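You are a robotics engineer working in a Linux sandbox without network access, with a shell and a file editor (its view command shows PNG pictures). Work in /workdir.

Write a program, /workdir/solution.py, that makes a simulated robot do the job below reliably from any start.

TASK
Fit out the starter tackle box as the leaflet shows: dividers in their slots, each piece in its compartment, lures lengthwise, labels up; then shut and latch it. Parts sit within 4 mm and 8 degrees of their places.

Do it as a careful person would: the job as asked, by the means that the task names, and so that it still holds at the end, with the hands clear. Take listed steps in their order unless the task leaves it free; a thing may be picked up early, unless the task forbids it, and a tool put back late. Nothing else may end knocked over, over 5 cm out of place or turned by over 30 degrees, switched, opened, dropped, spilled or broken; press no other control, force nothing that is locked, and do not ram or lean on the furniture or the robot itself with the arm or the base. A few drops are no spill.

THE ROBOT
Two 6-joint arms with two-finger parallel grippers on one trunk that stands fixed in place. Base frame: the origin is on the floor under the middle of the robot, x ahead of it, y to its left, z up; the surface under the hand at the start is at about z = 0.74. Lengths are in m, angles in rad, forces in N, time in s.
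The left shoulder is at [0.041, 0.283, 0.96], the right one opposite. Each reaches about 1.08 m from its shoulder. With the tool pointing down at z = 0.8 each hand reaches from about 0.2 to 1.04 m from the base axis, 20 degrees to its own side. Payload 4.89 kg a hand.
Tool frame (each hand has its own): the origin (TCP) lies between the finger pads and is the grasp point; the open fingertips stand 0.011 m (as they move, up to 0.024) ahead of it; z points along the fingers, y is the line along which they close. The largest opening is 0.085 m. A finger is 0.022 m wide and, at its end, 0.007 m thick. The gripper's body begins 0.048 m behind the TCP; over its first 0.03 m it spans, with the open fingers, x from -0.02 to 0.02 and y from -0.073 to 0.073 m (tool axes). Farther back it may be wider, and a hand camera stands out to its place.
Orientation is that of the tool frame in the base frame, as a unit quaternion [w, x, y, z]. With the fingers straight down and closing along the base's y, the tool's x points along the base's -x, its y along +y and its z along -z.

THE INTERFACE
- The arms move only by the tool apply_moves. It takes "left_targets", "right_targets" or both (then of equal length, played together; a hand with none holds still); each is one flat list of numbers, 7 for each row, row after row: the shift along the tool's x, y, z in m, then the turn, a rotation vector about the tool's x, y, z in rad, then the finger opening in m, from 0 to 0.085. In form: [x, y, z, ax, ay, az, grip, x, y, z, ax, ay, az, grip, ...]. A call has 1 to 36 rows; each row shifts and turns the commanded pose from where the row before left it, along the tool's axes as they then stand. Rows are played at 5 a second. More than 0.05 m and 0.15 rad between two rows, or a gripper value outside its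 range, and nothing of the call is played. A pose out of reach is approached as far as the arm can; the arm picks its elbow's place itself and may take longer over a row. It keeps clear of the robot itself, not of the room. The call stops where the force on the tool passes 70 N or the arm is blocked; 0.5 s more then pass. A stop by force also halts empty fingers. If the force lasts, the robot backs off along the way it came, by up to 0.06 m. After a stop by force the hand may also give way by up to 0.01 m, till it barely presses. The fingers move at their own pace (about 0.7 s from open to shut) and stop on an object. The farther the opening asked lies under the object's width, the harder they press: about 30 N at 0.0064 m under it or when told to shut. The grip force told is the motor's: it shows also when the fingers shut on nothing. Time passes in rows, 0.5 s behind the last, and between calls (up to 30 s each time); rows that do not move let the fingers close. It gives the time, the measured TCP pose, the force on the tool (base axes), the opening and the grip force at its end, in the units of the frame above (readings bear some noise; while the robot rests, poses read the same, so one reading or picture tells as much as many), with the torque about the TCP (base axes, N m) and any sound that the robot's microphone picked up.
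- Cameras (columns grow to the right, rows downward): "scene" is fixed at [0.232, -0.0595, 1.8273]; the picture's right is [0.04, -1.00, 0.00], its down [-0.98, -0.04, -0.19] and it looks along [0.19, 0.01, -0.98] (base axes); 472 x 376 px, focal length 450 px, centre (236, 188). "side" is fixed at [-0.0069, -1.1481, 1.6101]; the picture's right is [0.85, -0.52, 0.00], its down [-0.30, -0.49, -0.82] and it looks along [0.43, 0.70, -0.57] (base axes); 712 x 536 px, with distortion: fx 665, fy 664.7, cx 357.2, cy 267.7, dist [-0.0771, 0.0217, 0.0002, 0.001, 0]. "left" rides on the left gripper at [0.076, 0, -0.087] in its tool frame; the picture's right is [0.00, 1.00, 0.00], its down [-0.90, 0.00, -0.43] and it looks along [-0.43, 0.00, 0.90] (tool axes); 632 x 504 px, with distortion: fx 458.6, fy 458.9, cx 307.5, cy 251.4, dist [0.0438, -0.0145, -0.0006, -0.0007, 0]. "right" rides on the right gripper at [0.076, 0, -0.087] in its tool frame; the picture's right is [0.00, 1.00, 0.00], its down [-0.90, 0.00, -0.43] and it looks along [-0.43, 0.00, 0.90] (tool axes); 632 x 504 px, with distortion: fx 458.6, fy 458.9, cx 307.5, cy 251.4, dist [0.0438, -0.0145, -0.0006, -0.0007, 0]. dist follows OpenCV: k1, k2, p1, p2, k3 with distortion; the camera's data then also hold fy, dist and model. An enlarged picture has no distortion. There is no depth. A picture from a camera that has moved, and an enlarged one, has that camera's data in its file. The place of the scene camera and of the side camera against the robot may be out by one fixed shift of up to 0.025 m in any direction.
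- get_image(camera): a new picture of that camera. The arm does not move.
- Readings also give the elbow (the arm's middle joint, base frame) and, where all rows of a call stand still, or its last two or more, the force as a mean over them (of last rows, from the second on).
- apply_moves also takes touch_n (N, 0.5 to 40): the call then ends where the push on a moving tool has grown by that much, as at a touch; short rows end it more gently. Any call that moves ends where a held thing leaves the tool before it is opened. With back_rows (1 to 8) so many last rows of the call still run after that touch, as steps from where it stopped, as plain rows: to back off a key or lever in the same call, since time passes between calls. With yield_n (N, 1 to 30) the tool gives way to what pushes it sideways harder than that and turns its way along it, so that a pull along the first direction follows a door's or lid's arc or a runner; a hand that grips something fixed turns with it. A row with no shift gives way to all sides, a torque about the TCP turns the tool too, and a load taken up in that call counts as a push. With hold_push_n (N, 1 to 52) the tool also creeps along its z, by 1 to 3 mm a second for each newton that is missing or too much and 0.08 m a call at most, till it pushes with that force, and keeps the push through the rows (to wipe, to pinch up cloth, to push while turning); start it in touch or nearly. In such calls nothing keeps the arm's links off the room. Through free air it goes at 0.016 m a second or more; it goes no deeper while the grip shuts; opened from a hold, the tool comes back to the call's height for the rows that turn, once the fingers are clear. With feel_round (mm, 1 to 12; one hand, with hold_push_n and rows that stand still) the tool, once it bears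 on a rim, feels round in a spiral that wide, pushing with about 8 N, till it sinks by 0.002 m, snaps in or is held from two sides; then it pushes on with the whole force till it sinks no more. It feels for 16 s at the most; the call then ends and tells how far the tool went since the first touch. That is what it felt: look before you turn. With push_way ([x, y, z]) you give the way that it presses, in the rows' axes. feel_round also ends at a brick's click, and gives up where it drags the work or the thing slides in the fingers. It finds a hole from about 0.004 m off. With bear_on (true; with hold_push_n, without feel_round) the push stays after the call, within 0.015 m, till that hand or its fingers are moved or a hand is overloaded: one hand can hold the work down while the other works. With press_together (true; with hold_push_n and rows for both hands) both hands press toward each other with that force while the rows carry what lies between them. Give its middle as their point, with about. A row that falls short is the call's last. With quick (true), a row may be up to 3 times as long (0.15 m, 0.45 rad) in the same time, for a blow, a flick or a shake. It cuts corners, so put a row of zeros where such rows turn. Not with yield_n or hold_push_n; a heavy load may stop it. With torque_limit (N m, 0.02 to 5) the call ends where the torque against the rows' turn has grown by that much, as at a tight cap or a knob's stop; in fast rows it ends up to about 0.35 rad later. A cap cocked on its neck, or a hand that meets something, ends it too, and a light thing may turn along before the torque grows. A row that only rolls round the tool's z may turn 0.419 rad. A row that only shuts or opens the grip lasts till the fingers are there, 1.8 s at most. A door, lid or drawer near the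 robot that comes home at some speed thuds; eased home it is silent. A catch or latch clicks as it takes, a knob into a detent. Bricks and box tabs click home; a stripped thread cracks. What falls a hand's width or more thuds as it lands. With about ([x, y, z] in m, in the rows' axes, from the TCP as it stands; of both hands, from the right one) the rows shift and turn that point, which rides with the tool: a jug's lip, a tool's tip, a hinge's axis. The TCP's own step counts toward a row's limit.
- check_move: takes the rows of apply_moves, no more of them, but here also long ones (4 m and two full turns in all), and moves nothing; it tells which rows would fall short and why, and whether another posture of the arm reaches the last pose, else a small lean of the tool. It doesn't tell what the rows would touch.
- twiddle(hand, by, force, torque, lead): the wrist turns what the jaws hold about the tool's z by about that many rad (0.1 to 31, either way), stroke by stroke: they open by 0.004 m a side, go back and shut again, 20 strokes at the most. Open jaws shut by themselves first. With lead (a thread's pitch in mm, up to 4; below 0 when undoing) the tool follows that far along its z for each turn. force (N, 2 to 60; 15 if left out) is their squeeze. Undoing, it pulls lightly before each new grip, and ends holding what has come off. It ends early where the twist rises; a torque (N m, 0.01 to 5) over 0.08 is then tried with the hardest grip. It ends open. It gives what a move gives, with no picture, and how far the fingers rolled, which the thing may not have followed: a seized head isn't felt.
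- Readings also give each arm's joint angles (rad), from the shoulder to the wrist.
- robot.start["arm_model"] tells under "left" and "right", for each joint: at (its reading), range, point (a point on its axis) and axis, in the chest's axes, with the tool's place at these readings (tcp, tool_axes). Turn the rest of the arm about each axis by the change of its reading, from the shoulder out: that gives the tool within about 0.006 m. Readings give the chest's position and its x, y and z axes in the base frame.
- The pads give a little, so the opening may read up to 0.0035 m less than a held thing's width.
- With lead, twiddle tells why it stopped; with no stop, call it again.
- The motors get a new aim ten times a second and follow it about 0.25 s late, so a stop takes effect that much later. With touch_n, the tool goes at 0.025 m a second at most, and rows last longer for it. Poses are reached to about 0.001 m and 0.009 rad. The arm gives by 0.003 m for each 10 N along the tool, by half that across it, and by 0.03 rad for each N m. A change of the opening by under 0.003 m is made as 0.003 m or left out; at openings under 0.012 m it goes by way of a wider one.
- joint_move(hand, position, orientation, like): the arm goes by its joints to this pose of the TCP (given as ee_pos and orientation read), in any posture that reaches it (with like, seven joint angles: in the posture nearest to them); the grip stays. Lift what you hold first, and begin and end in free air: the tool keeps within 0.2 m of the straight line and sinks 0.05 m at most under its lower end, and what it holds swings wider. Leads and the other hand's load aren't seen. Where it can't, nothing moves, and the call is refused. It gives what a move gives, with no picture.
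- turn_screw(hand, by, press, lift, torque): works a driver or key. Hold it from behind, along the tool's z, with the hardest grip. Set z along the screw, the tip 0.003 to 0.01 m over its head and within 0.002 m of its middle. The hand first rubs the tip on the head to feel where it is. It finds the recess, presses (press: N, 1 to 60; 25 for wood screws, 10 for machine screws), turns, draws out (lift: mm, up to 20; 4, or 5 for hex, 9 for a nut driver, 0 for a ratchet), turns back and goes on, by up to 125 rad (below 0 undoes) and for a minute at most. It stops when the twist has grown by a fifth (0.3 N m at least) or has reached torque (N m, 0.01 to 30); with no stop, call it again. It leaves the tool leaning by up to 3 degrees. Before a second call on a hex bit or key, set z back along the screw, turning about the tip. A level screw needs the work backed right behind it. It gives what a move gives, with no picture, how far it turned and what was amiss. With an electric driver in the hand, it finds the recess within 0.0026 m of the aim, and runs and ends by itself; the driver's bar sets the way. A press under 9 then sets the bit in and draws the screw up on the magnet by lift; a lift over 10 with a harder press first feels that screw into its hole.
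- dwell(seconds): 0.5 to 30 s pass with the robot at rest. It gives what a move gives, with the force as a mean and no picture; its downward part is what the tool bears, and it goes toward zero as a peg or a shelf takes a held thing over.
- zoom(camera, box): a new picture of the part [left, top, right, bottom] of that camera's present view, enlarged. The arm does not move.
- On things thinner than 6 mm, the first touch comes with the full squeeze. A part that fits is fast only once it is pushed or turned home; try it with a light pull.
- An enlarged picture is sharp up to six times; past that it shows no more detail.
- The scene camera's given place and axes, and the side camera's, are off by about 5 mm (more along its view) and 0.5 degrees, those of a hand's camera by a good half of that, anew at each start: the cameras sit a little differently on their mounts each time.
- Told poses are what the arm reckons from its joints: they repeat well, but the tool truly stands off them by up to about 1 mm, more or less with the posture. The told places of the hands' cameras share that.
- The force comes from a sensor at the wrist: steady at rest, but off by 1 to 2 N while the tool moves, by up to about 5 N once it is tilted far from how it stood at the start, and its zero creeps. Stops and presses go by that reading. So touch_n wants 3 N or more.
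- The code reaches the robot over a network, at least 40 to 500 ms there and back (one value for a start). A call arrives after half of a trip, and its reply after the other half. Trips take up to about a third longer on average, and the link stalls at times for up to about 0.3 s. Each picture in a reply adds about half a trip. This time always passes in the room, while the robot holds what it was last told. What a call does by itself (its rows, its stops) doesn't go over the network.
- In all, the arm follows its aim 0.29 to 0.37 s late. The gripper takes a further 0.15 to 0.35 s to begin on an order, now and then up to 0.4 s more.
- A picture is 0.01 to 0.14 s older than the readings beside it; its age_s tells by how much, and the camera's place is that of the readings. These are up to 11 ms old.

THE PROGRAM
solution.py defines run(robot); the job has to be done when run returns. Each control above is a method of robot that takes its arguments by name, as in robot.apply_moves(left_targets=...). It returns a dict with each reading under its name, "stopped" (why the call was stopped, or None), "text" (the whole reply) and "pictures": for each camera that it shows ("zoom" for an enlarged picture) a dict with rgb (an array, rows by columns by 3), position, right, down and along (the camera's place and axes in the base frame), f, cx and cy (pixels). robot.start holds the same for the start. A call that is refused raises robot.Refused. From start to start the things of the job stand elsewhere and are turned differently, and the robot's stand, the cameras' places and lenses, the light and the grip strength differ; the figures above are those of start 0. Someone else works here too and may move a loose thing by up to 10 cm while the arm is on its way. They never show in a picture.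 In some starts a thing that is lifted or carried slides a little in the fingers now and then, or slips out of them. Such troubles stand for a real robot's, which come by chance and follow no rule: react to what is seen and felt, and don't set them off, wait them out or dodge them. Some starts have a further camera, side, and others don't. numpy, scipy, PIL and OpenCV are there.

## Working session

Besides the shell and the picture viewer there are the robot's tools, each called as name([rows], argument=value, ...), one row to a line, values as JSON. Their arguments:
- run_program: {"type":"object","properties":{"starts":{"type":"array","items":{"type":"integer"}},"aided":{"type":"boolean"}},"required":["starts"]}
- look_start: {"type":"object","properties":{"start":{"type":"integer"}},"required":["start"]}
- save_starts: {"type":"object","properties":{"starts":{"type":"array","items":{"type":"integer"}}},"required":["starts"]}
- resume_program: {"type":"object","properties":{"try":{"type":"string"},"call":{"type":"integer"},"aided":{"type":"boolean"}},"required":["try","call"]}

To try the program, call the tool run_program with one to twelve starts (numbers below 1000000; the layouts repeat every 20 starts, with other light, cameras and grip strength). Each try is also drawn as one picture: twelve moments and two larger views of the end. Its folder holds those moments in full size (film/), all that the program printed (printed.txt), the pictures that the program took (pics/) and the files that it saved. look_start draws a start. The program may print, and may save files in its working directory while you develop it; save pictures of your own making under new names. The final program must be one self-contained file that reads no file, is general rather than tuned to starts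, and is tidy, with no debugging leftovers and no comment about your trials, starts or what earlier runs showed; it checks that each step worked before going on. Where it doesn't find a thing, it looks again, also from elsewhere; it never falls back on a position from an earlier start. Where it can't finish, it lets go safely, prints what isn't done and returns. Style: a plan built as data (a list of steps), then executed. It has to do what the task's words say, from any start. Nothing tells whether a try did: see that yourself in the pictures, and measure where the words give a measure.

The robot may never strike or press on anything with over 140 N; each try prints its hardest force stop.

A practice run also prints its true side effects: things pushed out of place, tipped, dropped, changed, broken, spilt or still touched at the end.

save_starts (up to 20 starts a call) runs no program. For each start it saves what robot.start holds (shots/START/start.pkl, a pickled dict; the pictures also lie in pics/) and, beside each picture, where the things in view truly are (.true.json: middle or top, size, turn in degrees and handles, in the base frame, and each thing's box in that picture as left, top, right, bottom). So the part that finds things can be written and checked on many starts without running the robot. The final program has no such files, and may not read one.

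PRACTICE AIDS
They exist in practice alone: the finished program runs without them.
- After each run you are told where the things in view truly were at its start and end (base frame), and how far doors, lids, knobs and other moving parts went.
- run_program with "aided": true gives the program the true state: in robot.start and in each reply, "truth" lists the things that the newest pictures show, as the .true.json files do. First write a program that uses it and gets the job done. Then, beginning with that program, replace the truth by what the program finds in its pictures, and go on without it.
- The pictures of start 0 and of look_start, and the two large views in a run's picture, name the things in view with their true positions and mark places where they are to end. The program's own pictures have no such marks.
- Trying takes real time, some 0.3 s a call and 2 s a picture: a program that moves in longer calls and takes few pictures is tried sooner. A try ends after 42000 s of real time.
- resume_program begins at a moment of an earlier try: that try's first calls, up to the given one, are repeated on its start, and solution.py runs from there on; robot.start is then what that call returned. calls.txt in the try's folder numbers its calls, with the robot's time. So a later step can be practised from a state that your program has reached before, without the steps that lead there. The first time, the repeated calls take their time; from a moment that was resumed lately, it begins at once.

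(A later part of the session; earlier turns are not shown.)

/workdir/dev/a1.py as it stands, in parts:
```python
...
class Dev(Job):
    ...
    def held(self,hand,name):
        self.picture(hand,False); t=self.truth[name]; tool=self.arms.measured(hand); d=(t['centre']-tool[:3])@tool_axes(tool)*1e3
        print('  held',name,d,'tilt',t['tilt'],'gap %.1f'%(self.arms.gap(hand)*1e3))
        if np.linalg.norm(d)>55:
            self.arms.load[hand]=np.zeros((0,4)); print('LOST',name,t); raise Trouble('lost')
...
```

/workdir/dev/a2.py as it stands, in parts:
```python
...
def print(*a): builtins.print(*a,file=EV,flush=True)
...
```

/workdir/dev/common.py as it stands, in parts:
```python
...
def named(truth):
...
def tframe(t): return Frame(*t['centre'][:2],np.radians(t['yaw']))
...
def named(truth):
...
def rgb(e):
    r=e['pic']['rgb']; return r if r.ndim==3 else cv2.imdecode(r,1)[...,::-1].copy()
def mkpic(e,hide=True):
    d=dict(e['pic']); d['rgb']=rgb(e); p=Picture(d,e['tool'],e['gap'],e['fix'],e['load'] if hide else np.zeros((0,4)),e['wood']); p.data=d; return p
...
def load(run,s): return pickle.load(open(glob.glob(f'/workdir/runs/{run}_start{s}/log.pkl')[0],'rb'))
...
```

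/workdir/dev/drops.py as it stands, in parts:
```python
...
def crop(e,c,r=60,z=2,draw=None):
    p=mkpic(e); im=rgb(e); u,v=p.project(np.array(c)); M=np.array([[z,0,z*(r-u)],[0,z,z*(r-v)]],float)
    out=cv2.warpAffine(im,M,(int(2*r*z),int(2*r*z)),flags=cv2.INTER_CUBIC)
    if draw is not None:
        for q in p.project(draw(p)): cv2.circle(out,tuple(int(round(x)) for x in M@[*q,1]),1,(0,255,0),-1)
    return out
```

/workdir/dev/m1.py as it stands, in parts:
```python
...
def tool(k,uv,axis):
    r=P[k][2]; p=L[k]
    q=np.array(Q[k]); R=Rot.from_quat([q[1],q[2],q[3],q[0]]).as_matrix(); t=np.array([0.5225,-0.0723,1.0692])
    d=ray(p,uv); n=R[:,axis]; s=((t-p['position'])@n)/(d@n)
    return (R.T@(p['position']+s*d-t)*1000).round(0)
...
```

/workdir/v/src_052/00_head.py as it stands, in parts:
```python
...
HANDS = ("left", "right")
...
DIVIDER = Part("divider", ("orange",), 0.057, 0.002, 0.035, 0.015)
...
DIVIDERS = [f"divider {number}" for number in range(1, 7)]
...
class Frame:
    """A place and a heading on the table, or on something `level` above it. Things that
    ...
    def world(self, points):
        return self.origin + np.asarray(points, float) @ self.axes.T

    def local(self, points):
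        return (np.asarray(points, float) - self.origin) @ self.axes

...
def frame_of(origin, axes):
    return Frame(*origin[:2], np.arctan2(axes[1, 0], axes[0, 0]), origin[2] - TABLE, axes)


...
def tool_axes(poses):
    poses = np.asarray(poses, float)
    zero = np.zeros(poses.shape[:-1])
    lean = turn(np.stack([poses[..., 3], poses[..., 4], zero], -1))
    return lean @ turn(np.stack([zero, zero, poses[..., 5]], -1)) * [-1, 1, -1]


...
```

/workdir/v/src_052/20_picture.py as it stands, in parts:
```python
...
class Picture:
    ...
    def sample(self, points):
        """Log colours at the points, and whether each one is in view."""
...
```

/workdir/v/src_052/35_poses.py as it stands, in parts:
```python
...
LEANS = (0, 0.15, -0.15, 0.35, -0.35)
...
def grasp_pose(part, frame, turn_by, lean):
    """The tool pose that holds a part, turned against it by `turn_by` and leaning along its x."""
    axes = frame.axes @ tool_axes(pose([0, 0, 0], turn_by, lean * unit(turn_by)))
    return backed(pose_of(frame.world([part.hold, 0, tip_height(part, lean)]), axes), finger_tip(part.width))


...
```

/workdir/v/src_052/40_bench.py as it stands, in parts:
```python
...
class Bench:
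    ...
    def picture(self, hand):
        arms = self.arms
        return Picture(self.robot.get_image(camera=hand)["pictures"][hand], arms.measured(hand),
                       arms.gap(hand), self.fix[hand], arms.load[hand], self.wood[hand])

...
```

View /tmp/crop.png

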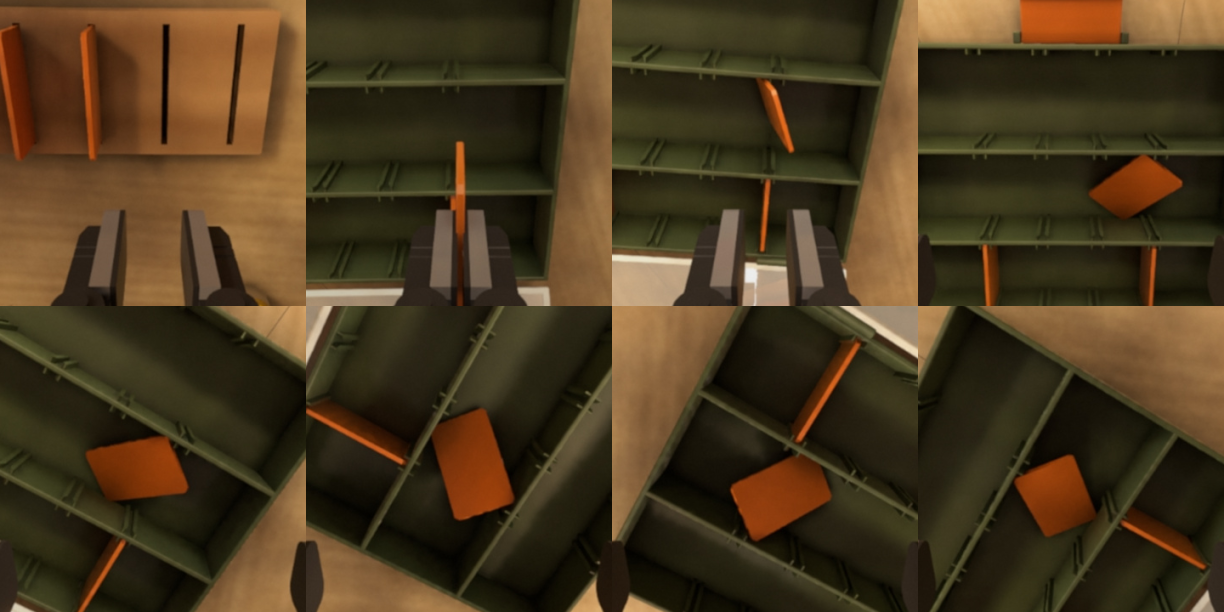

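```bash
cd /workdir && cat src/22_box.py && cat > /tmp/v2.py <<'EOF'
exec(open('/workdir/dev/common.py').read())
for s in (339,349,341):
    L=load('054',s); print(s,{h:[e['fix']*1e3 for e in L if e['hand']==h][-1] for h in HANDS})
    L=[e for e in L if e['time']<(900 if s==339 else 260)]
    for a,b in zip(L,L[1:]):
        if a['by']=='bring_over_place' and 'box' in named(a['truth']):
            B=tframe(named(a['truth'])['box']); D=[t for t in a['truth'] if t['name']=='divider']; d=min(D,key=lambda t:np.linalg.norm(t['centre']-a['tool'][:3]))
            print(' ',int(a['time']),a['part'],a['hand'],'box err',(Frame(*b['box']).xy-B.xy)@tool_axes(a['tool'])[:2,:2]*1e3,'in hand',(d['centre']-a['tool'][:3])@tool_axes(a['tool'])*1e3)
EOF
python /tmp/v2.py
```

```text
# ---------------------------------------------------------------- seeing the box

def rim_edges():
    """Short pieces of the rim's edges: u, v, the normal away from the wall, and whether
    the edge is part of the box's outline."""
    half_u, half_v = BOX_HALF
    edges = []
    for u in (-0.101, -0.091, -0.081, -0.070, -0.0415, -0.0315, -0.005):
        for x, s in product((u, -u), (-1, 1)):
            edges += [(x, v + s * WALL / 2, 0, s, False) for v in (-0.0305, 0.0305)]
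            edges.append((x, s * (half_v - WALL), 0, -s, False))
            if s < 0 or abs(x) < 0.04:
                edges.append((x, s * half_v, 0, s, True))
    for v, shift, s in product(CHANNELS.values(), (-0.020, -0.010, 0, 0.010, 0.020), (-1, 1)):
        edges += [(s * (half_u - WALL), v + shift, -s, 0, False), (s * half_u, v + shift, s, 0, True)]
    edges = np.array(edges, float)
    level = np.zeros(len(edges))
    return np.c_[edges[:, :2], level + RIM], np.c_[edges[:, 2:4], level], edges[:, 4] > 0


RIM_POINTS, RIM_NORMALS, RIM_OUTER = rim_edges()


def trace_rim(picture, box, search=0.012, scales=(1.0,)):
    """Finds the rim's edges near where `box` puts them: (edge numbers, pixels, weights)."""
    step = 0.0002
    offsets = np.arange(-search - 0.012, search + 0.012, step)
    tangents = np.cross(RIM_NORMALS, [0, 0, 1])
    points = (RIM_POINTS[:, None, None] + offsets[:, None, None] * RIM_NORMALS[:, None, None]
              + np.linspace(-0.004, 0.004, 11)[:, None] * tangents[:, None, None])
    colours, free = picture.sample(box.world(points))
    slopes = ndimage.gaussian_filter1d(colours.mean(2), 1.5, axis=1, order=1) * 5
    redder = slopes[..., 0] - slopes[..., 1]
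    outline = 1.5 * redder + np.minimum(0.5 * slopes[..., 1], 1.5 * redder)
    response = np.where(RIM_OUTER[:, None], outline, -slopes[..., 1])
    facing = ((box.local(picture.position) - RIM_POINTS) * RIM_NORMALS).sum(1) > -0.003
    visible = ndimage.minimum_filter1d(free.all(2), 9, axis=1) & ~(RIM_OUTER & facing)[:, None]
    response = np.where(visible, response, 0)
    # The outline counts double, since the foot of a wall looks like an inner edge.
    soft = ndimage.gaussian_filter1d(np.clip(response, -0.1, 0.25), 1.5, axis=1) * (1 + RIM_OUTER[:, None])

    lever = (np.cross([0, 0, 1], RIM_POINTS) * RIM_NORMALS).sum(1)
    radial = (RIM_POINTS * RIM_NORMALS).sum(1)
    shifts = np.arange(-search, search, step)
    number = np.arange(len(lever))
    best = (-np.inf, None)
    for yaw, scale in product(np.arange(-0.07, 0.071, 0.005), scales):
        expected = yaw * lever + (scale - 1) * radial
        total = 0
        for axis in (0, 1):
            tried = expected + shifts[:, None] * RIM_NORMALS[:, axis]
            index = np.clip(np.round((tried - offsets[0]) / step).astype(int), 0, len(offsets) - 1)
            scores = soft[number, index] @ abs(RIM_NORMALS[:, axis])
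            expected = expected + shifts[scores.argmax()] * RIM_NORMALS[:, axis]
            total += scores.max()
        if total > best[0]:
            best = total, expected

    found, places, weights = [], [], []
    for k, centre in enumerate(np.round((best[1] - offsets[0]) / step).astype(int)):
        if 6 <= centre < len(offsets) - 6 and visible[k, centre - 6:centre + 7].all():
            index = centre - 5 + response[k, centre - 5:centre + 6].argmax()
            if abs(index - centre) < 5 and response[k, index] > 0.06:
                offset = offsets[index] + step * peak_offset(response[k], index)
                found.append(k)
                places.append(RIM_POINTS[k] + offset * RIM_NORMALS[k])
                weights.append(min(1.0, response[k, index] / 0.25))
    pixels = picture.project(box.world(np.reshape(places, (-1, 3))))
    return np.array(found, int), pixels, np.array(weights)


def rim_errors(picture, trace, box):
    found, pixels, _ = trace
    seen = box.local(picture.slide(picture.position + picture.rays(pixels), TABLE + RIM))
    return ((seen - RIM_POINTS[found]) * RIM_NORMALS[found]).sum(1)


def shows_outline(picture, box):
    """Whether the table begins where the walls should end, at least at one side of the box.
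    Dividers and inner walls have edges much like theirs."""
    shares = []
    for normal, across in (([1, 0, 0], [0, 1, 0]), ([-1, 0, 0], [0, 1, 0]), ([0, -1, 0], [1, 0, 0])):
        normal, steps = np.array(normal), np.linspace(-0.9, 0.9, 19)
        rim = np.r_[BOX_HALF, RIM] * (normal + UP + np.outer(steps[normal[0] ** 2 + abs(steps) > 0.35], across))
        facing = (box.local(picture.position) - rim[0]) @ normal > 0
        wall, wall_free = picture.tones(box.world(rim - WALL / 2 * normal))
        table, table_free = picture.tones(box.world(rim + 0.003 * normal - facing * RIM * UP))
        fitting = (likeness(wall, "rim") * likeness(table, "table"))[wall_free & table_free]
        shares.append(fitting.mean() if len(fitting) >= 3 else np.inf)
    return min(shares[:2]) < np.inf and min(shares) > 0.4


def fit_box(picture, box, search=0.012):
    """The box's pose from a picture that shows enough of its rim, else None."""
    for reach in (search, 0.003):
        trace = trace_rim(picture, box, reach)
        if len(trace[0]) < 20:
            return None
        fit = least_squares(lambda p: rim_errors(picture, trace, box.shifted(*p)) * trace[2] / 3e-4,
                            np.zeros(3), loss="cauchy", x_scale=[1e-3, 1e-3, 1e-2])
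        box = box.shifted(*fit.x)
    good = trace[0][abs(rim_errors(picture, trace, box)) < 0.0006]
    across, along = (abs(RIM_NORMALS[good, :2]) > 0).sum(0)
    enough = across >= 5 and along >= 16 and len(good) > 0.6 * len(trace[0])
    return box if enough and shows_outline(picture, box) else None


def calibrate(pictures, box):
    """One camera's correction and the box's pose, from views of the box all round.
    Also gives the share of the edges that agree with them."""
    fix = np.zeros(6)
    spread = np.r_[0.004, 0.004, 0.006, [0.007] * 3]
    for search, scales in ((0.016, np.arange(0.94, 1.061, 0.005)), (0.006, (0.99, 0.995, 1, 1.005, 1.01)),
                           (0.003, (1.0,))):
        traces = [trace_rim(picture, box, search, scales) for picture in pictures]
        views = [(p, trace) for p, trace in zip(pictures, traces) if len(trace[0]) >= 20]
        if len(views) < 3:
            return fix, box, 0.0

        def errors(values):
            for picture in pictures:
                picture.correct(values[:6])
            return np.concatenate([rim_errors(picture, trace, box.shifted(*values[6:]))
                                   for picture, trace in views])

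        def misfits(values, tolerance):
            # Stray edges count little, and no edge in full, since those of one view err alike.
            edges = 0.3 * tolerance * np.arctan(errors(values) * weights / tolerance)
            return np.r_[edges, values[:6] / spread]

        weights = np.concatenate([trace[2] for _, trace in views]) / 4e-4
        values = np.r_[fix, 0, 0, 0]
        for tolerance in (5, 1):
            values = least_squares(misfits, values, x_scale=np.r_[spread, 0.004, 0.004, 0.02], args=[tolerance]).x
        agreeing = np.mean(abs(errors(values)) < 0.0007)
        fix, box = values[:6], box.shifted(*values[6:])
    return fix, box, agreeing


339 {'left': array([-0.76, -2.04, -0.24, -1.21, -0.76, -3.68]), 'right': array([ 0.53, -1.22,  0.8 , -3.89, -3.  , -0.56])}
  94 divider 1 left box err [-0.06  0.09] in hand [ 1.61 -0.44 26.7 ]
  156 divider 2 left box err [-0.18 -0.45] in hand [ 2.38 -0.37 24.69]
  254 divider 3 left box err [-0.03 -0.13] in hand [-2.43 -0.38 25.5 ]
  706 divider 4 left box err [0.33 0.31] in hand [ 0.88 -0.47 27.41]
  799 divider 5 left box err [-0.34  0.56] in hand [-1.29  0.53 26.71]
  883 divider 6 left box err [-0.18  0.21] in hand [ 0.76  0.4  25.5 ]
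349 {'left': array([-0.88,  2.1 , -4.97, -1.95,  1.9 ,  1.17]), 'right': array([-1.51, -0.22, -1.12, -1.48,  0.14, -0.43])}
  88 divider 1 left box err [-0.17 -0.14] in hand [-0.39 -0.33 26.8 ]
  134 divider 2 left box err [-0.37 -0.38] in hand [-1.94 -0.   26.8 ]
  181 divider 3 left box err [-0.25  0.01] in hand [ 0.56 -0.4  26.3 ]
  221 divider 4 left box err [-0.68 -0.43] in hand [-0.75 -0.14 26.5 ]
341 {'left': array([ 4.1 , -1.24,  1.37, -3.31,  2.13, -0.17]), 'right': array([ 0.71, -2.8 , -1.35,  0.54, -3.24, -1.12])}
  102 divider 1 left box err [-0.21  0.34] in hand [ 0.81  0.25 26.3 ]
  156 divider 2 left box err [0.14 0.4 ] in hand [ 0.08  0.59 25.79]
```

```bash
cd /workdir && cat > dev/held.py <<'EOF'
exec(open('/workdir/dev/common.py').read())
import os
def collect():
    out=[]
    for f in sorted(glob.glob('/workdir/runs/0[345]*_start*/log.pkl')):
        run,s=f.split('/')[-2].split('_start')
        try: L=pickle.load(open(f,'rb'))
        except Exception: continue
        for i,a in enumerate(L[:-1]):
            if a.get('by')=='bring_over_place' and a['name']=='check_box' and a['part'] in DIVIDERS and len(a['load']) and a['gap']<.004:
                D=[t for t in a['truth'] if t['name']=='divider']
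                if not D: continue
                d=min(D,key=lambda t:np.linalg.norm(t['centre']-a['tool'][:3])); off=(d['centre']-a['tool'][:3])@tool_axes(a['tool'])
                if np.linalg.norm(off)>.05: continue
                prev=L[i-1] if L[i-1]['name']=='aim_at' else None
                out.append(dict(run=run,s=int(s),e=a,prev=prev,nxt={k:v for k,v in L[i+1].items() if k!='pic'},d=d,off=off))
    return out
if not os.path.exists('/workdir/dev/held.pkl'): pickle.dump(collect(),open('/workdir/dev/held.pkl','wb'))
H=pickle.load(open('/workdir/dev/held.pkl','rb'))
EOF
cat > /tmp/v3.py <<'EOF'
exec(open('/workdir/dev/held.py').read())
O=np.array([h['off'] for h in H])*1e3; lean=np.array([np.hypot(*h['e']['tool'][3:5]) for h in H]); dt=np.array([h['nxt']['time']-h['e']['time'] for h in H])
print(len(H),len({h['s'] for h in H}))
m=lean<.05
print('upright',m.sum(),'x pct',np.percentile(O[m,0],[1,5,25,50,75,95,99]),'z',np.percentile(O[m,2],[1,5,50,95,99]))
for lo,hi in ((0,.7),(.7,1.2),(1.2,1.7),(1.7,2.3),(2.3,9)):
    k=m&(abs(O[:,0])>=lo)&(abs(O[:,0])<hi); print(lo,hi,k.sum(),'slow put share %.2f'%(dt[k]>17).mean())
print('tilts',np.unique([h['d']['tilt'] for h in H],return_counts=True))
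T=[]
for h in [H[i] for i in np.random.default_rng(1).choice(len(H),20,replace=False)]:
    T.append(cv2.resize(rgb(h['e'])[190:350,265:355,::-1],None,fx=1.5,fy=1.5,interpolation=cv2.INTER_CUBIC))
cv2.imwrite('/tmp/crop.png',np.vstack([np.hstack(T[:10]),np.hstack(T[10:])]))
EOF
python /tmp/v3.py
```

```text
426 51
upright 392 x pct [-2.64 -1.63 -0.61  0.32  1.12  2.47  4.86] z [23.65 24.9  26.2  30.5  31.84]
0 0.7 155 slow put share 0.11
0.7 1.2 105 slow put share 0.11
1.2 1.7 58 slow put share 0.31
1.7 2.3 40 slow put share 0.25
2.3 9 34 slow put share 0.44
tilts (array([  0,   1,   2,   3,   5,   6,   7,  15,  21,  29,  32, 179, 180]), array([336,  60,   6,   5,   1,   1,   2,   2,   1,   1,   1,   6,   4]))
```

View /tmp/crop.png

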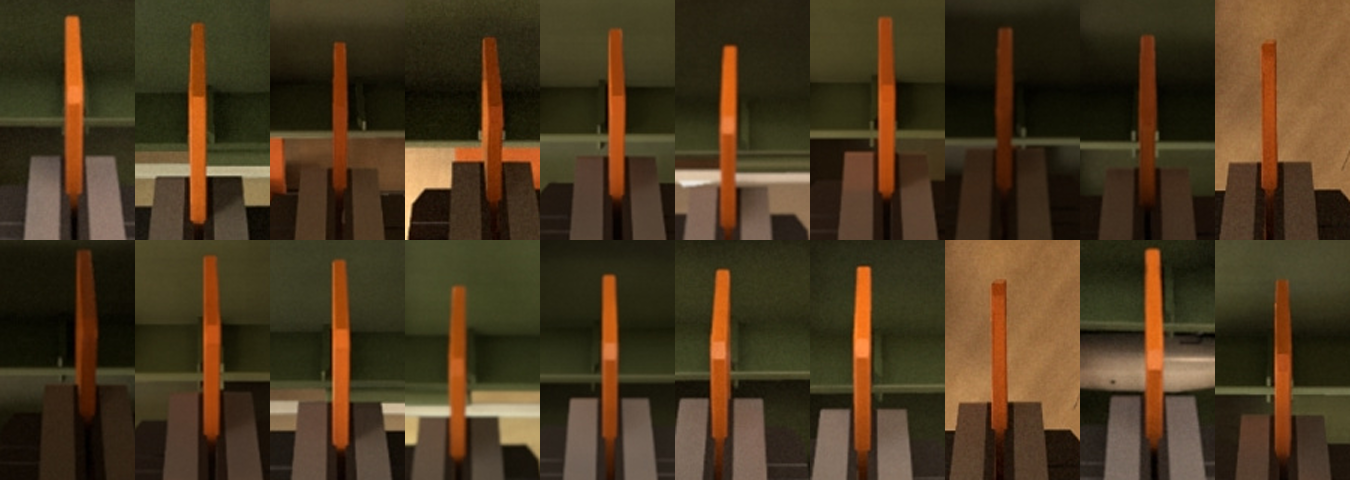

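```bash
cd /workdir && cat > /tmp/v4.py <<'EOF'
exec(open('/workdir/dev/held.py').read())
def foot_offset(picture, held, ch=0.002):
    side = np.sign(held.local(picture.position)[0])
    offsets = np.arange(-0.008, 0.008, 0.0002)
    probes = [[[side * DIVIDER.length / 2 + along, across, ch] for across in np.linspace(-0.002, 0.002, 9)] for along in offsets]
    logs, _ = picture.sample(held.world(probes))
    orange = (np.exp(logs - picture.table) @ [1, -1, 0]).max(1)
    fading = side * ndimage.gaussian_filter1d(orange, 2, order=1)
    return offsets[fading.argmax()], fading.max(), side
R=[]
for h in H:
    e=h['e']; p=mkpic(e); tool=e['tool']; A=tool_axes(tool)
    lean=np.arcsin(A[2,0]) # signed
    yaw=np.arctan2(-A[1,0],-A[0,0])
    best=None
    for l in LEANS:
        f=Frame(0,0,yaw); g=grasp_pose(DIVIDER,f,0,l); err=np.abs(tool_axes(g)-A).max()
        if best is None or err<best[0]: best=err,l,g,f
    _,l,g,f=best
    held=frame_of(tool[:3]+A@tool_axes(g).T@(f.origin-g[:3]),A@tool_axes(g).T@f.axes)
    true=held.local(h['d']['centre'])-[0,0,.0175]
    o,q,side=foot_offset(p,held)
    R.append([h['s'],l,h['d']['tilt'],true[0]*1e3*side,true[2]*1e3,o*1e3*side,q,int(h['run'])])
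R=np.array(R); np.save('/tmp/R.npy',R)
ok=(R[:,2]%180<=1)|(R[:,2]==179)
for l in LEANS:
    k=ok&(R[:,1]==l)
    if k.sum(): d=R[k,5]-R[k,3]; print(l,k.sum(),'true sd %.2f'%R[k,3].std(),'mean %.2f'%R[k,3].mean(),'| resid',np.percentile(d,[1,5,25,50,75,95,99]),'sd %.2f'%d.std(),'q',np.percentile(R[k,6],[0,5,50]).round(3)*100)
k=ok&(R[:,1]==0); d=R[:,5]-R[:,3]
print('vs dz',np.polyfit(R[k,4],d[k],1),'dz pct',np.percentile(R[k,4],[1,5,25,50,75,95,99]))
print(R[ok&(abs(d-np.median(d[ok]))>1.6)][:20])
EOF
python /tmp/v4.py
```

```text
0 374 true sd 1.28 mean 0.26 | resid [-9.21 -7.81 -5.01 -2.01  4.49  7.09  8.93] sd 5.25 q [-0.   0.1  0.2]
0.15 8 true sd 0.38 mean -0.10 | resid [-6.4  -6.24 -3.12  3.6   5.81  6.12  6.16] sd 5.06 q [0.1 0.1 0.2]
-0.15 8 true sd 1.47 mean 0.51 | resid [-10.24  -9.73  -6.4   -4.03  -1.52   5.21   6.25] sd 5.23 q [0.1 0.1 0.2]
0.35 11 true sd 0.89 mean 1.58 | resid [-8.38 -8.29 -6.23 -4.28  2.09  4.47  4.66] sd 4.72 q [0.1 0.1 0.3]
-0.35 5 true sd 3.94 mean 0.32 | resid [-9.37 -8.84 -6.2   1.52  3.67  4.33  4.47] sd 5.61 q [0.1 0.1 0.2]
vs dz [-0.02 -0.49] dz pct [-4.95 -3.8  -0.5   0.    0.5   1.2   1.95]
[[220.     0.     0.     3.22   0.91   7.2    0.    30.  ]
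 [220.     0.     0.     0.5    0.3   -3.6    0.    30.  ]
 [220.     0.     0.     0.72   0.5   -5.     0.    30.  ]
 [220.     0.     0.    -0.66   0.1    2.2    0.    30.  ]
 [220.     0.     0.     0.01  -4.    -5.     0.    30.  ]
 [221.     0.15   0.     0.42   1.52   5.6    0.    30.  ]
 [221.     0.     1.    -0.49  -4.2   -5.6    0.    30.  ]
 [221.     0.     0.    -1.84  -3.52  -6.2    0.    30.  ]
 [222.     0.     0.    -0.12   0.1    4.6    0.    30.  ]
 [222.     0.     0.     0.43   1.1    2.6    0.    30.  ]
 [222.     0.     0.    -0.61  -0.2    3.2    0.    30.  ]
 [222.     0.     0.    -1.03   0.3    4.     0.    30.  ]
 [222.     0.     0.    -1.29   0.7    4.2    0.    30.  ]
 [222.     0.     0.    -1.    -0.01   4.     0.    30.  ]
 [223.     0.     0.    -0.97  -3.6    3.4    0.    30.  ]
 [223.     0.     0.    -2.56   0.41   6.     0.    30.  ]
 [223.     0.     1.    -2.12  -3.8    5.8    0.    30.  ]
 [224.     0.     1.     1.11   0.09  -3.4    0.    30.  ]
 [224.     0.     0.     0.41   0.2   -4.4    0.    30.  ]
 [224.     0.     0.    -0.72  -0.5    5.8    0.    30.  ]]
```

```bash
cd /workdir && sed -i 's/fading = side \* ndimage/fading = -side * ndimage/; s/^ok=.*/ok=((R[:,2]%180<=1)|(R[:,2]==179))\&(R[:,4]>-2.6)/' /tmp/v4.py && python /tmp/v4.py
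```

```text
0 348 true sd 1.24 mean 0.26 | resid [-1.75 -1.28 -0.57 -0.1   0.39  1.13  1.64] sd 0.93 q [0.4 3.3 5.3]
0.15 8 true sd 0.38 mean -0.10 | resid [-1.21 -1.1  -0.52 -0.33 -0.05  0.27  0.37] sd 0.48 q [2.4 2.7 5. ]
-0.15 8 true sd 1.47 mean 0.51 | resid [-1.28 -1.26 -1.03 -0.29  0.73  1.42  1.49] sd 1.03 q [3.4 3.7 5.6]
0.35 11 true sd 0.89 mean 1.58 | resid [-0.69 -0.67 -0.47 -0.28  0.18  0.62  0.95] sd 0.48 q [2.5 3.  3.7]
-0.35 4 true sd 4.41 mean 0.25 | resid [-1.48 -1.38 -0.9  -0.69 -0.55 -0.21 -0.14] sd 0.49 q [1.2 1.5 4. ]
vs dz [-0.38 -0.09] dz pct [-1.86 -1.2  -0.4   0.1   0.5   1.2   2.  ]
[[223.     0.     0.    -1.36  -0.39   0.2    0.06  30.  ]
 [223.     0.     0.    -0.93   0.1    0.6    0.05  30.  ]
 [227.     0.     0.    -2.18  -0.2   -0.6    0.07  30.  ]
 [227.     0.     0.    -2.61  -1.11  -0.6    0.07  30.  ]
 [227.     0.     0.    -0.09  -1.1    1.6    0.07  30.  ]
 [227.     0.     0.    -1.12  -0.5    0.6    0.06  30.  ]
 [230.     0.     1.     0.48  -0.6    5.     0.01  31.  ]
 [230.     0.     0.     1.22   1.61  -0.6    0.06  31.  ]
 [232.     0.     0.     1.19   3.1   -0.8    0.05  31.  ]
 [234.    -0.15   1.     0.29  -1.17   1.8    0.06  31.  ]
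 [281.     0.     0.    -1.05  -0.89  -5.6    0.    51.  ]
 [290.     0.     1.     2.02   0.61  -7.2    0.01  51.  ]]
```

```bash
cd /workdir && ls && wc -l src/*.py && cat src/46_job.py
```

```text
dev
events.txt
pics
runs
shots
solution.py
src
start0
tools.py
v
   219 src/00_head.py
   145 src/10_kin.py
   147 src/20_picture.py
   139 src/22_box.py
   101 src/24_survey.py
   248 src/26_close.py
   190 src/28_fallen.py
   158 src/30_motion.py
   172 src/35_poses.py
   355 src/40_bench.py
   123 src/42_lid.py
   318 src/44_job.py
   302 src/46_job.py
    58 src/50_plan.py
  2675 total
# ---------------------------------------------------------------- putting parts down

class Job(Picking):
    """Takes the parts to their places."""

    digging = False

    def over_place(self, turn_by, rise):
        name, hand, _, lean = self.grasp[:4]
        return unwound(hand, moved(grasp_pose(PARTS[name], self.place(name), turn_by, lean), [0, 0, rise]))

    def bring_over_place(self, rise):
        """Carries the held part to over its place; gives the hand's turn against the place."""
        arms, hand = self.arms, self.grasp.hand
        self.park(other_hand(hand))
        rooms = self.release_rooms(self.grasp)
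        goals = {turn_by: self.over_place(turn_by, rise) for turn_by in rooms if rooms[turn_by] > 0}
        for turn_by in sorted(goals, key=lambda key: 0.001 * abs(goals[key][5] - arms.aim[hand][5]) - rooms[key]):
            if arms.route(hand, goals[turn_by], self.blocks()):
                self.go(hand, goals[turn_by])
                self.check_box(hand)
                if np.linalg.norm(self.over_place(turn_by, rise) - arms.aim[hand]) > 0.03:
                    self.go(hand, self.over_place(turn_by, rise))
                return turn_by
        name = self.grasp.name
        self.set_aside()
        raise Trouble(f"the {hand} hand cannot take the {name} to its place")

    def thread_divider(self, turn_by):
        """Brings the held divider's foot into its slot, feeling round if it stands on the ribs."""
        arms, hand = self.arms, self.grasp.hand
        stopped = arms.line(hand, self.over_place(turn_by, 0.023), step=0.0015, touch_n=9)
        self.check_load()
        if stopped:
            arms.feel_in(hand)

    def put(self):
        """Lowers the held part into its place and lets go once it is down."""
        arms, (name, hand, _, lean) = self.arms, self.grasp[:4]
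        part = PARTS[name]
        above, drop = RIM + 0.006 - FLOOR, drop_height(part, lean)
        turn_by = self.bring_over_place(above + 0.052)
        arms.line(hand, self.over_place(turn_by, above), step=0.025, rest=2)
        self.check_load()
        if part is DIVIDER:
            self.thread_divider(turn_by)
        down = self.over_place(turn_by, drop - 0.0003)
        arms.line(hand, np.r_[arms.aim[hand][:2], down[2:]], step=0.004, touch_n=9 if part is DIVIDER else 5)
        self.check_load()
        short = (arms.measured(hand) - down)[2]
        # A divider that is well in its slot is pressed home later; pulled, it might lift the box.
        if short > (0.026 if part is DIVIDER else 0.009):
            arms.rise(hand, above - drop - short, step=0.007)
            self.set_aside()
            raise Trouble(f"the {name} does not go into its place")
        arms.set_grip(hand, release_width(part))
        self.forget_load()
        self.fallen.discard(name)
        self.seen[name] = self.place(name)
        arms.rise(hand, max(above - drop - 0.002, 0.01), step=0.007)
        arms.rise(hand, 0.05, rest=2)

    # ------------------------------------------------------------ checking and putting right

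    def touch_down(self, name, points, yaws, opening, shift=(0, 0, 0)):
        """Lowers the fingers onto a part till they touch, at the first of the points from which
        they can go on by `shift`. Gives the hand, and how far over the point it stopped."""
        blocks = self.solids(name, "table")
        for hand in self.free_hands(points[0]):
            self.park(other_hand(hand))
            for lean, point in product(LEANS, points):
                tools = [unwound(hand, fingertip_pose(point, yaw, lean)) for yaw in yaws]
                for tool in sorted(tools, key=lambda tool: abs(tool[5] - self.arms.aim[hand][5])):
                    above = moved(tool, [0, 0, max(TABLE + RIM - point[2], 0) + 0.04])
                    if (self.room(hand, np.array([above, tool, moved(tool, shift)]), blocks, opening) > 0.002
                            and self.first_clear(hand, [above], opening=opening) is not None):
                        self.arms.set_grip(hand, opening)
                        self.go(hand, above, rest=1)
                        if not self.arms.line(hand, moved(tool, [0, 0, 0.003]), step=0.004, touch_n=3):
                            self.arms.line(hand, moved(tool, [0, 0, -0.005]), step=0.001, touch_n=3)
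                        return hand, (self.arms.measured(hand) - tool)[2]
        raise Trouble(f"no fingertip can get onto the {name}")

    def press_divider(self, name):
        """Presses a divider home if it stands proud; tells whether its top is just under the rim."""
        place, opening = self.place(name), release_width(DIVIDER)
        beside = place.world([0, opening / 2 + 0.0035, DIVIDER.height])
        hand, height = self.touch_down(name, [beside], place.yaw + ALL_ROUND[::6], opening)
        if 0.002 < height < 0.028:
            before = self.arms.measured(hand)[2]
            self.arms.rise(hand, -height, step=0.002, touch_n=15)
            height += self.arms.measured(hand)[2] - before
        self.arms.rise(hand, 0.04)
        return abs(height) < 0.003

    def shows_in_slot(self, name, yaw):
        picture = self.view(self.place(name).world([0, 0, DIVIDER.height]), 0.24, 0.5, yaw=yaw)
        self.follow_box(picture)
        return slot_error(picture, self.place(name)) < 0.0022

    def check_divider(self, name):
        """A divider is home if it feels level with the rim and, from a side, shows in its slot."""
        self.fallen.discard(name)
        hand = self.free_hands(self.box.origin)[0]
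        self.check_box(hand, 0.009)
        sides = sorted(self.box.yaw + ALL_ROUND[::6], key=lambda yaw: abs(wrap(yaw - self.arms.aim[hand][5])))
        if not (self.press_divider(name) and any(self.shows_in_slot(name, yaw) for yaw in sides)):
            self.misses.append((name, "check"))
            self.lose(name, self.place(name), fallen=True)
            raise Trouble(f"the {name} does not stand in its slot")
        self.seen[name] = self.place(name)

    def misfit(self, name):
        """The shift that would bring a part to its place, and the turn that lays a lure lengthwise."""
        frame, place = self.seen[name], self.place(name)
        return np.r_[place.xy - frame.xy, 0], wrap(2 * (place.yaw - frame.yaw)) / 2 * (PARTS[name].kind == "lure")

    def near_place(self, name):
        frame, reach = self.seen[name], 0.024 if name in PIECES else 0.0025
        down = frame.level < (0.01 if name in PIECES else RIM / 2)
        return frame.upright and down and np.linalg.norm(self.misfit(name)[0]) < reach

    def drag(self, name, shift, turn_by):
        """Turns a part with the fingertips and draws it along. A ball rolls half as far as
        they go, and soon out from under them."""
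        arms, part, frame = self.arms, self.parts[name], self.seen[name]
        top, way = summit(part, frame), shift / (np.linalg.norm(shift) + 1e-9)
        swing = (spin(turn_by) - np.eye(3)) @ (top - centre_of(part, frame))
        if part.kind == "ball":
            shift = 1.7 * way * min(np.linalg.norm(shift), 0.008)
        points = [top + ahead * way for ahead in (0.002, 0.005, 0.008)]
        hand, _ = self.touch_down(name, points, self.box.yaw + ALL_ROUND[::3], 0.002, swing + shift)
        pressed = moved(arms.aim[hand], [0, 0, -0.0012])
        turned = pressed + np.r_[swing, 0, 0, turn_by]
        arms.line(hand, pressed, turned, moved(turned, shift), step=0.001, swing=0.03)
        arms.rise(hand, 0.01, step=0.003)
        arms.rise(hand, 0.04)

    def finger_room(self, name, frame):
        """The most room that the fingers would have round a part if it lay so."""
        lying, self.seen[name] = self.seen[name], frame
        room = max(self.grasp_room(grasp) for _, grasp in self.passing_grasps(name, HANDS) if not grasp.lean)
        self.seen[name] = lying
        return room

    def make_room(self, name):
        """Draws a part away from what is close round it, and in the box along its channel
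        to where the fingers have room."""
        part, frame, blocks = self.parts[name], self.seen[name], self.solids(name, "table")
        turning = part.kind in ("lure", "divider")

        def after(change):
            return changed(part, frame, np.r_[change[:2], 0, 0, 0, change[2] * turning])

        def crowding(change):
            points = after(change).world(surface(part))
            gaps = np.array([gap_to_blocks(points, [block]) for block in blocks])
            off_table = abs(self.table[0].local(points.mean(0))[:2]) - self.table[1] + 0.06
            return np.r_[np.exp(-gaps / 0.02), 50 * np.maximum(off_table, 0), change * [4, 4, 0.1]]

        def is_free(change):
            return gap_to_blocks(inside(part, after(change), 0.93), blocks) > 0

        def merit(change):
            return min(self.finger_room(name, after(change)), 0.01) - 0.05 * np.linalg.norm(change - middle)

        middle = least_squares(crowding, np.zeros(3), x_scale=[0.01, 0.01, 0.2]).x
        steps = np.outer(np.arange(1, 16 * self.in_box(frame)), 0.003 * self.box.axes[:, 0])
        change = max([middle, *takewhile(is_free, middle + steps), *takewhile(is_free, middle - steps)], key=merit)
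        hemmed_in = name in DIVIDERS and self.neighbour(name) and self.finger_room(name, after(change)) < 0.0005
        if hemmed_in or np.linalg.norm(change * [1, 1, 0.03]) < 0.003:
            raise Trouble("there is none to gain")
        self.drag(name, np.r_[change[:2], 0], change[2])
        self.forget_misses(name)
        self.lose(name, frame, fallen=True)

    def missing_dividers(self):
        return [name for name in DIVIDERS if not (name in self.seen and self.near_place(name))]

    def restore_dividers(self):
        for name in self.missing_dividers():
            self.stow(name)

    def take_out(self, name):
        """Takes a part out of the box and sets it on the table."""
        if self.grasp is None:
            if name not in self.seen:
                self.search(name)
            if not self.in_box(self.seen[name]):
                return
            self.take_up(name)
        if self.load.shape.remedy == HAND_OVER:
            self.hand_over()
        self.set_aside()

    def neighbour(self, name):
        """The seated divider next to a part in its channel, if there is one and no other is out."""
        spot = self.box.local(centre_of(PARTS[name], self.seen[name]))[:2]
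        seated = set() if self.digging else set(DIVIDERS) - {name, *self.missing_dividers()}
        near = [other for other in seated if (abs(spot - PLACES[other][:2]) < [0.07, 0.031]).all()]
        return min(near, key=lambda other: abs(spot[0] - PLACES[other][0]), default=None)

    def dig_out(self, name, divider):
        """Gets a part out of a compartment that leaves the fingers no room, by taking a
        divider out for that while."""
        self.digging = True
        self.forget_misses(name)
        if self.attempt(Step("take_out", (divider,))):
            toward_slot = np.r_[self.place(divider).xy - self.seen[name].xy, 0]
            self.tried(f"draw the {name} clear", self.drag, name, 0.55 * toward_slot, 0.0)
            self.lose(name, self.seen[name], fallen=True)
            self.attempt(Step("take_out", (name,)))
        self.attempt(Step("stow", (divider,)))
        self.digging = False

    def take_up(self, name):
        """Picks a part, making room round it if the fingers need that."""
        stubborn = sum(miss[0] == name for miss in self.misses) > 1
        grasp = None if stubborn else self.choose_grasp(name, (0.004, 0.0005))
        if grasp is None and self.searches[name]:
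            movable = name in PIECES or not self.seen[name].upright
            if movable and self.tried(f"make room round the {name}", self.make_room, name):
                raise Trouble(f"the {name} had to be drawn clear")
            grasp = self.choose_grasp(name, (0.0005, -0.004))
            if (stubborn or grasp is None or name in DIVIDERS) and self.neighbour(name):
                self.dig_out(name, self.neighbour(name))
                raise Trouble(f"a divider had to come out for the {name}")
        if grasp is None:
            self.lose(name, self.seen[name])
            raise Trouble(f"no hand can take the {name} where it seems to be")
        self.pick(grasp)

    def check_piece(self, name):
        """Looks at a piece in its compartment, and brings it to the middle, or nearly so if it resists."""
        self.fallen.discard(name)
        for tolerance in (0.002, 0.0022, 0.0026, 0.003, 0.003):
            self.lose(name, self.seen[name])
            if not (self.examine(name, self.last_seen[name]) and self.near_place(name)):
                self.lose(name, self.place(name), fallen=True)
                break
            shift, turn_by = self.misfit(name)
            if np.linalg.norm(shift) < tolerance and abs(turn_by) < 0.1:
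                return
            grasp = self.best_grasp(self.placing_grasps(name), 0.002) if PARTS[name].kind == "ball" else None
            if grasp:
                self.pick(grasp)
                self.put()
            else:
                self.drag(name, shift, turn_by)
            self.seen[name] = self.place(name)
        raise Trouble(f"the {name} does not sit in its place")

    def stow(self, name):
        """Takes a part from wherever it is to its place."""
        if self.grasp is None:
            if name not in self.seen:
                self.search(name)
            if not self.near_place(name) or self.misses.count((name, "check")) > 1:
                self.take_up(name)
        if self.grasp and self.load.shape.remedy == HAND_OVER:
            self.hand_over()
        if self.grasp and self.load.shape.remedy:
            self.set_aside()
            raise Trouble(f"the {name} has to be taken up anew")
        if self.grasp:
            self.put()
        (self.check_piece if name in PIECES else self.check_divider)(name)

    # ------------------------------------------------------------ carrying out a step

    def tried(self, what, action, *arguments):
        """Runs an action; if it fails, prints why. Tells whether it worked."""
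        try:
            action(*arguments)
            return True
        except Exception as trouble:
            print(f"{what}: {trouble}")
            return False

    def carry_out(self, step):
        self.check_load()
        self.lay_lid_back()
        getattr(self, step.action)(*step.arguments)

    def attempt(self, step):
        """Carries out a step, trying again after trouble; tells whether it is done."""
        for _ in range(TRIES):
            if self.arms.reading["time"] < PATIENCE and self.tried(describe(step), self.carry_out, step):
                return True
        self.let_go()
        return False

    def let_go(self):
        """Lays the lid back, sets down what is held and takes the hands away."""
        self.tried("let go", self.check_load)
        self.tried("let go", self.lay_lid_back)
        if self.grasp:
            self.tried("let go", self.set_aside)
        for hand in HANDS if self.box else ():
            self.tried("let go", self.park, hand)
```

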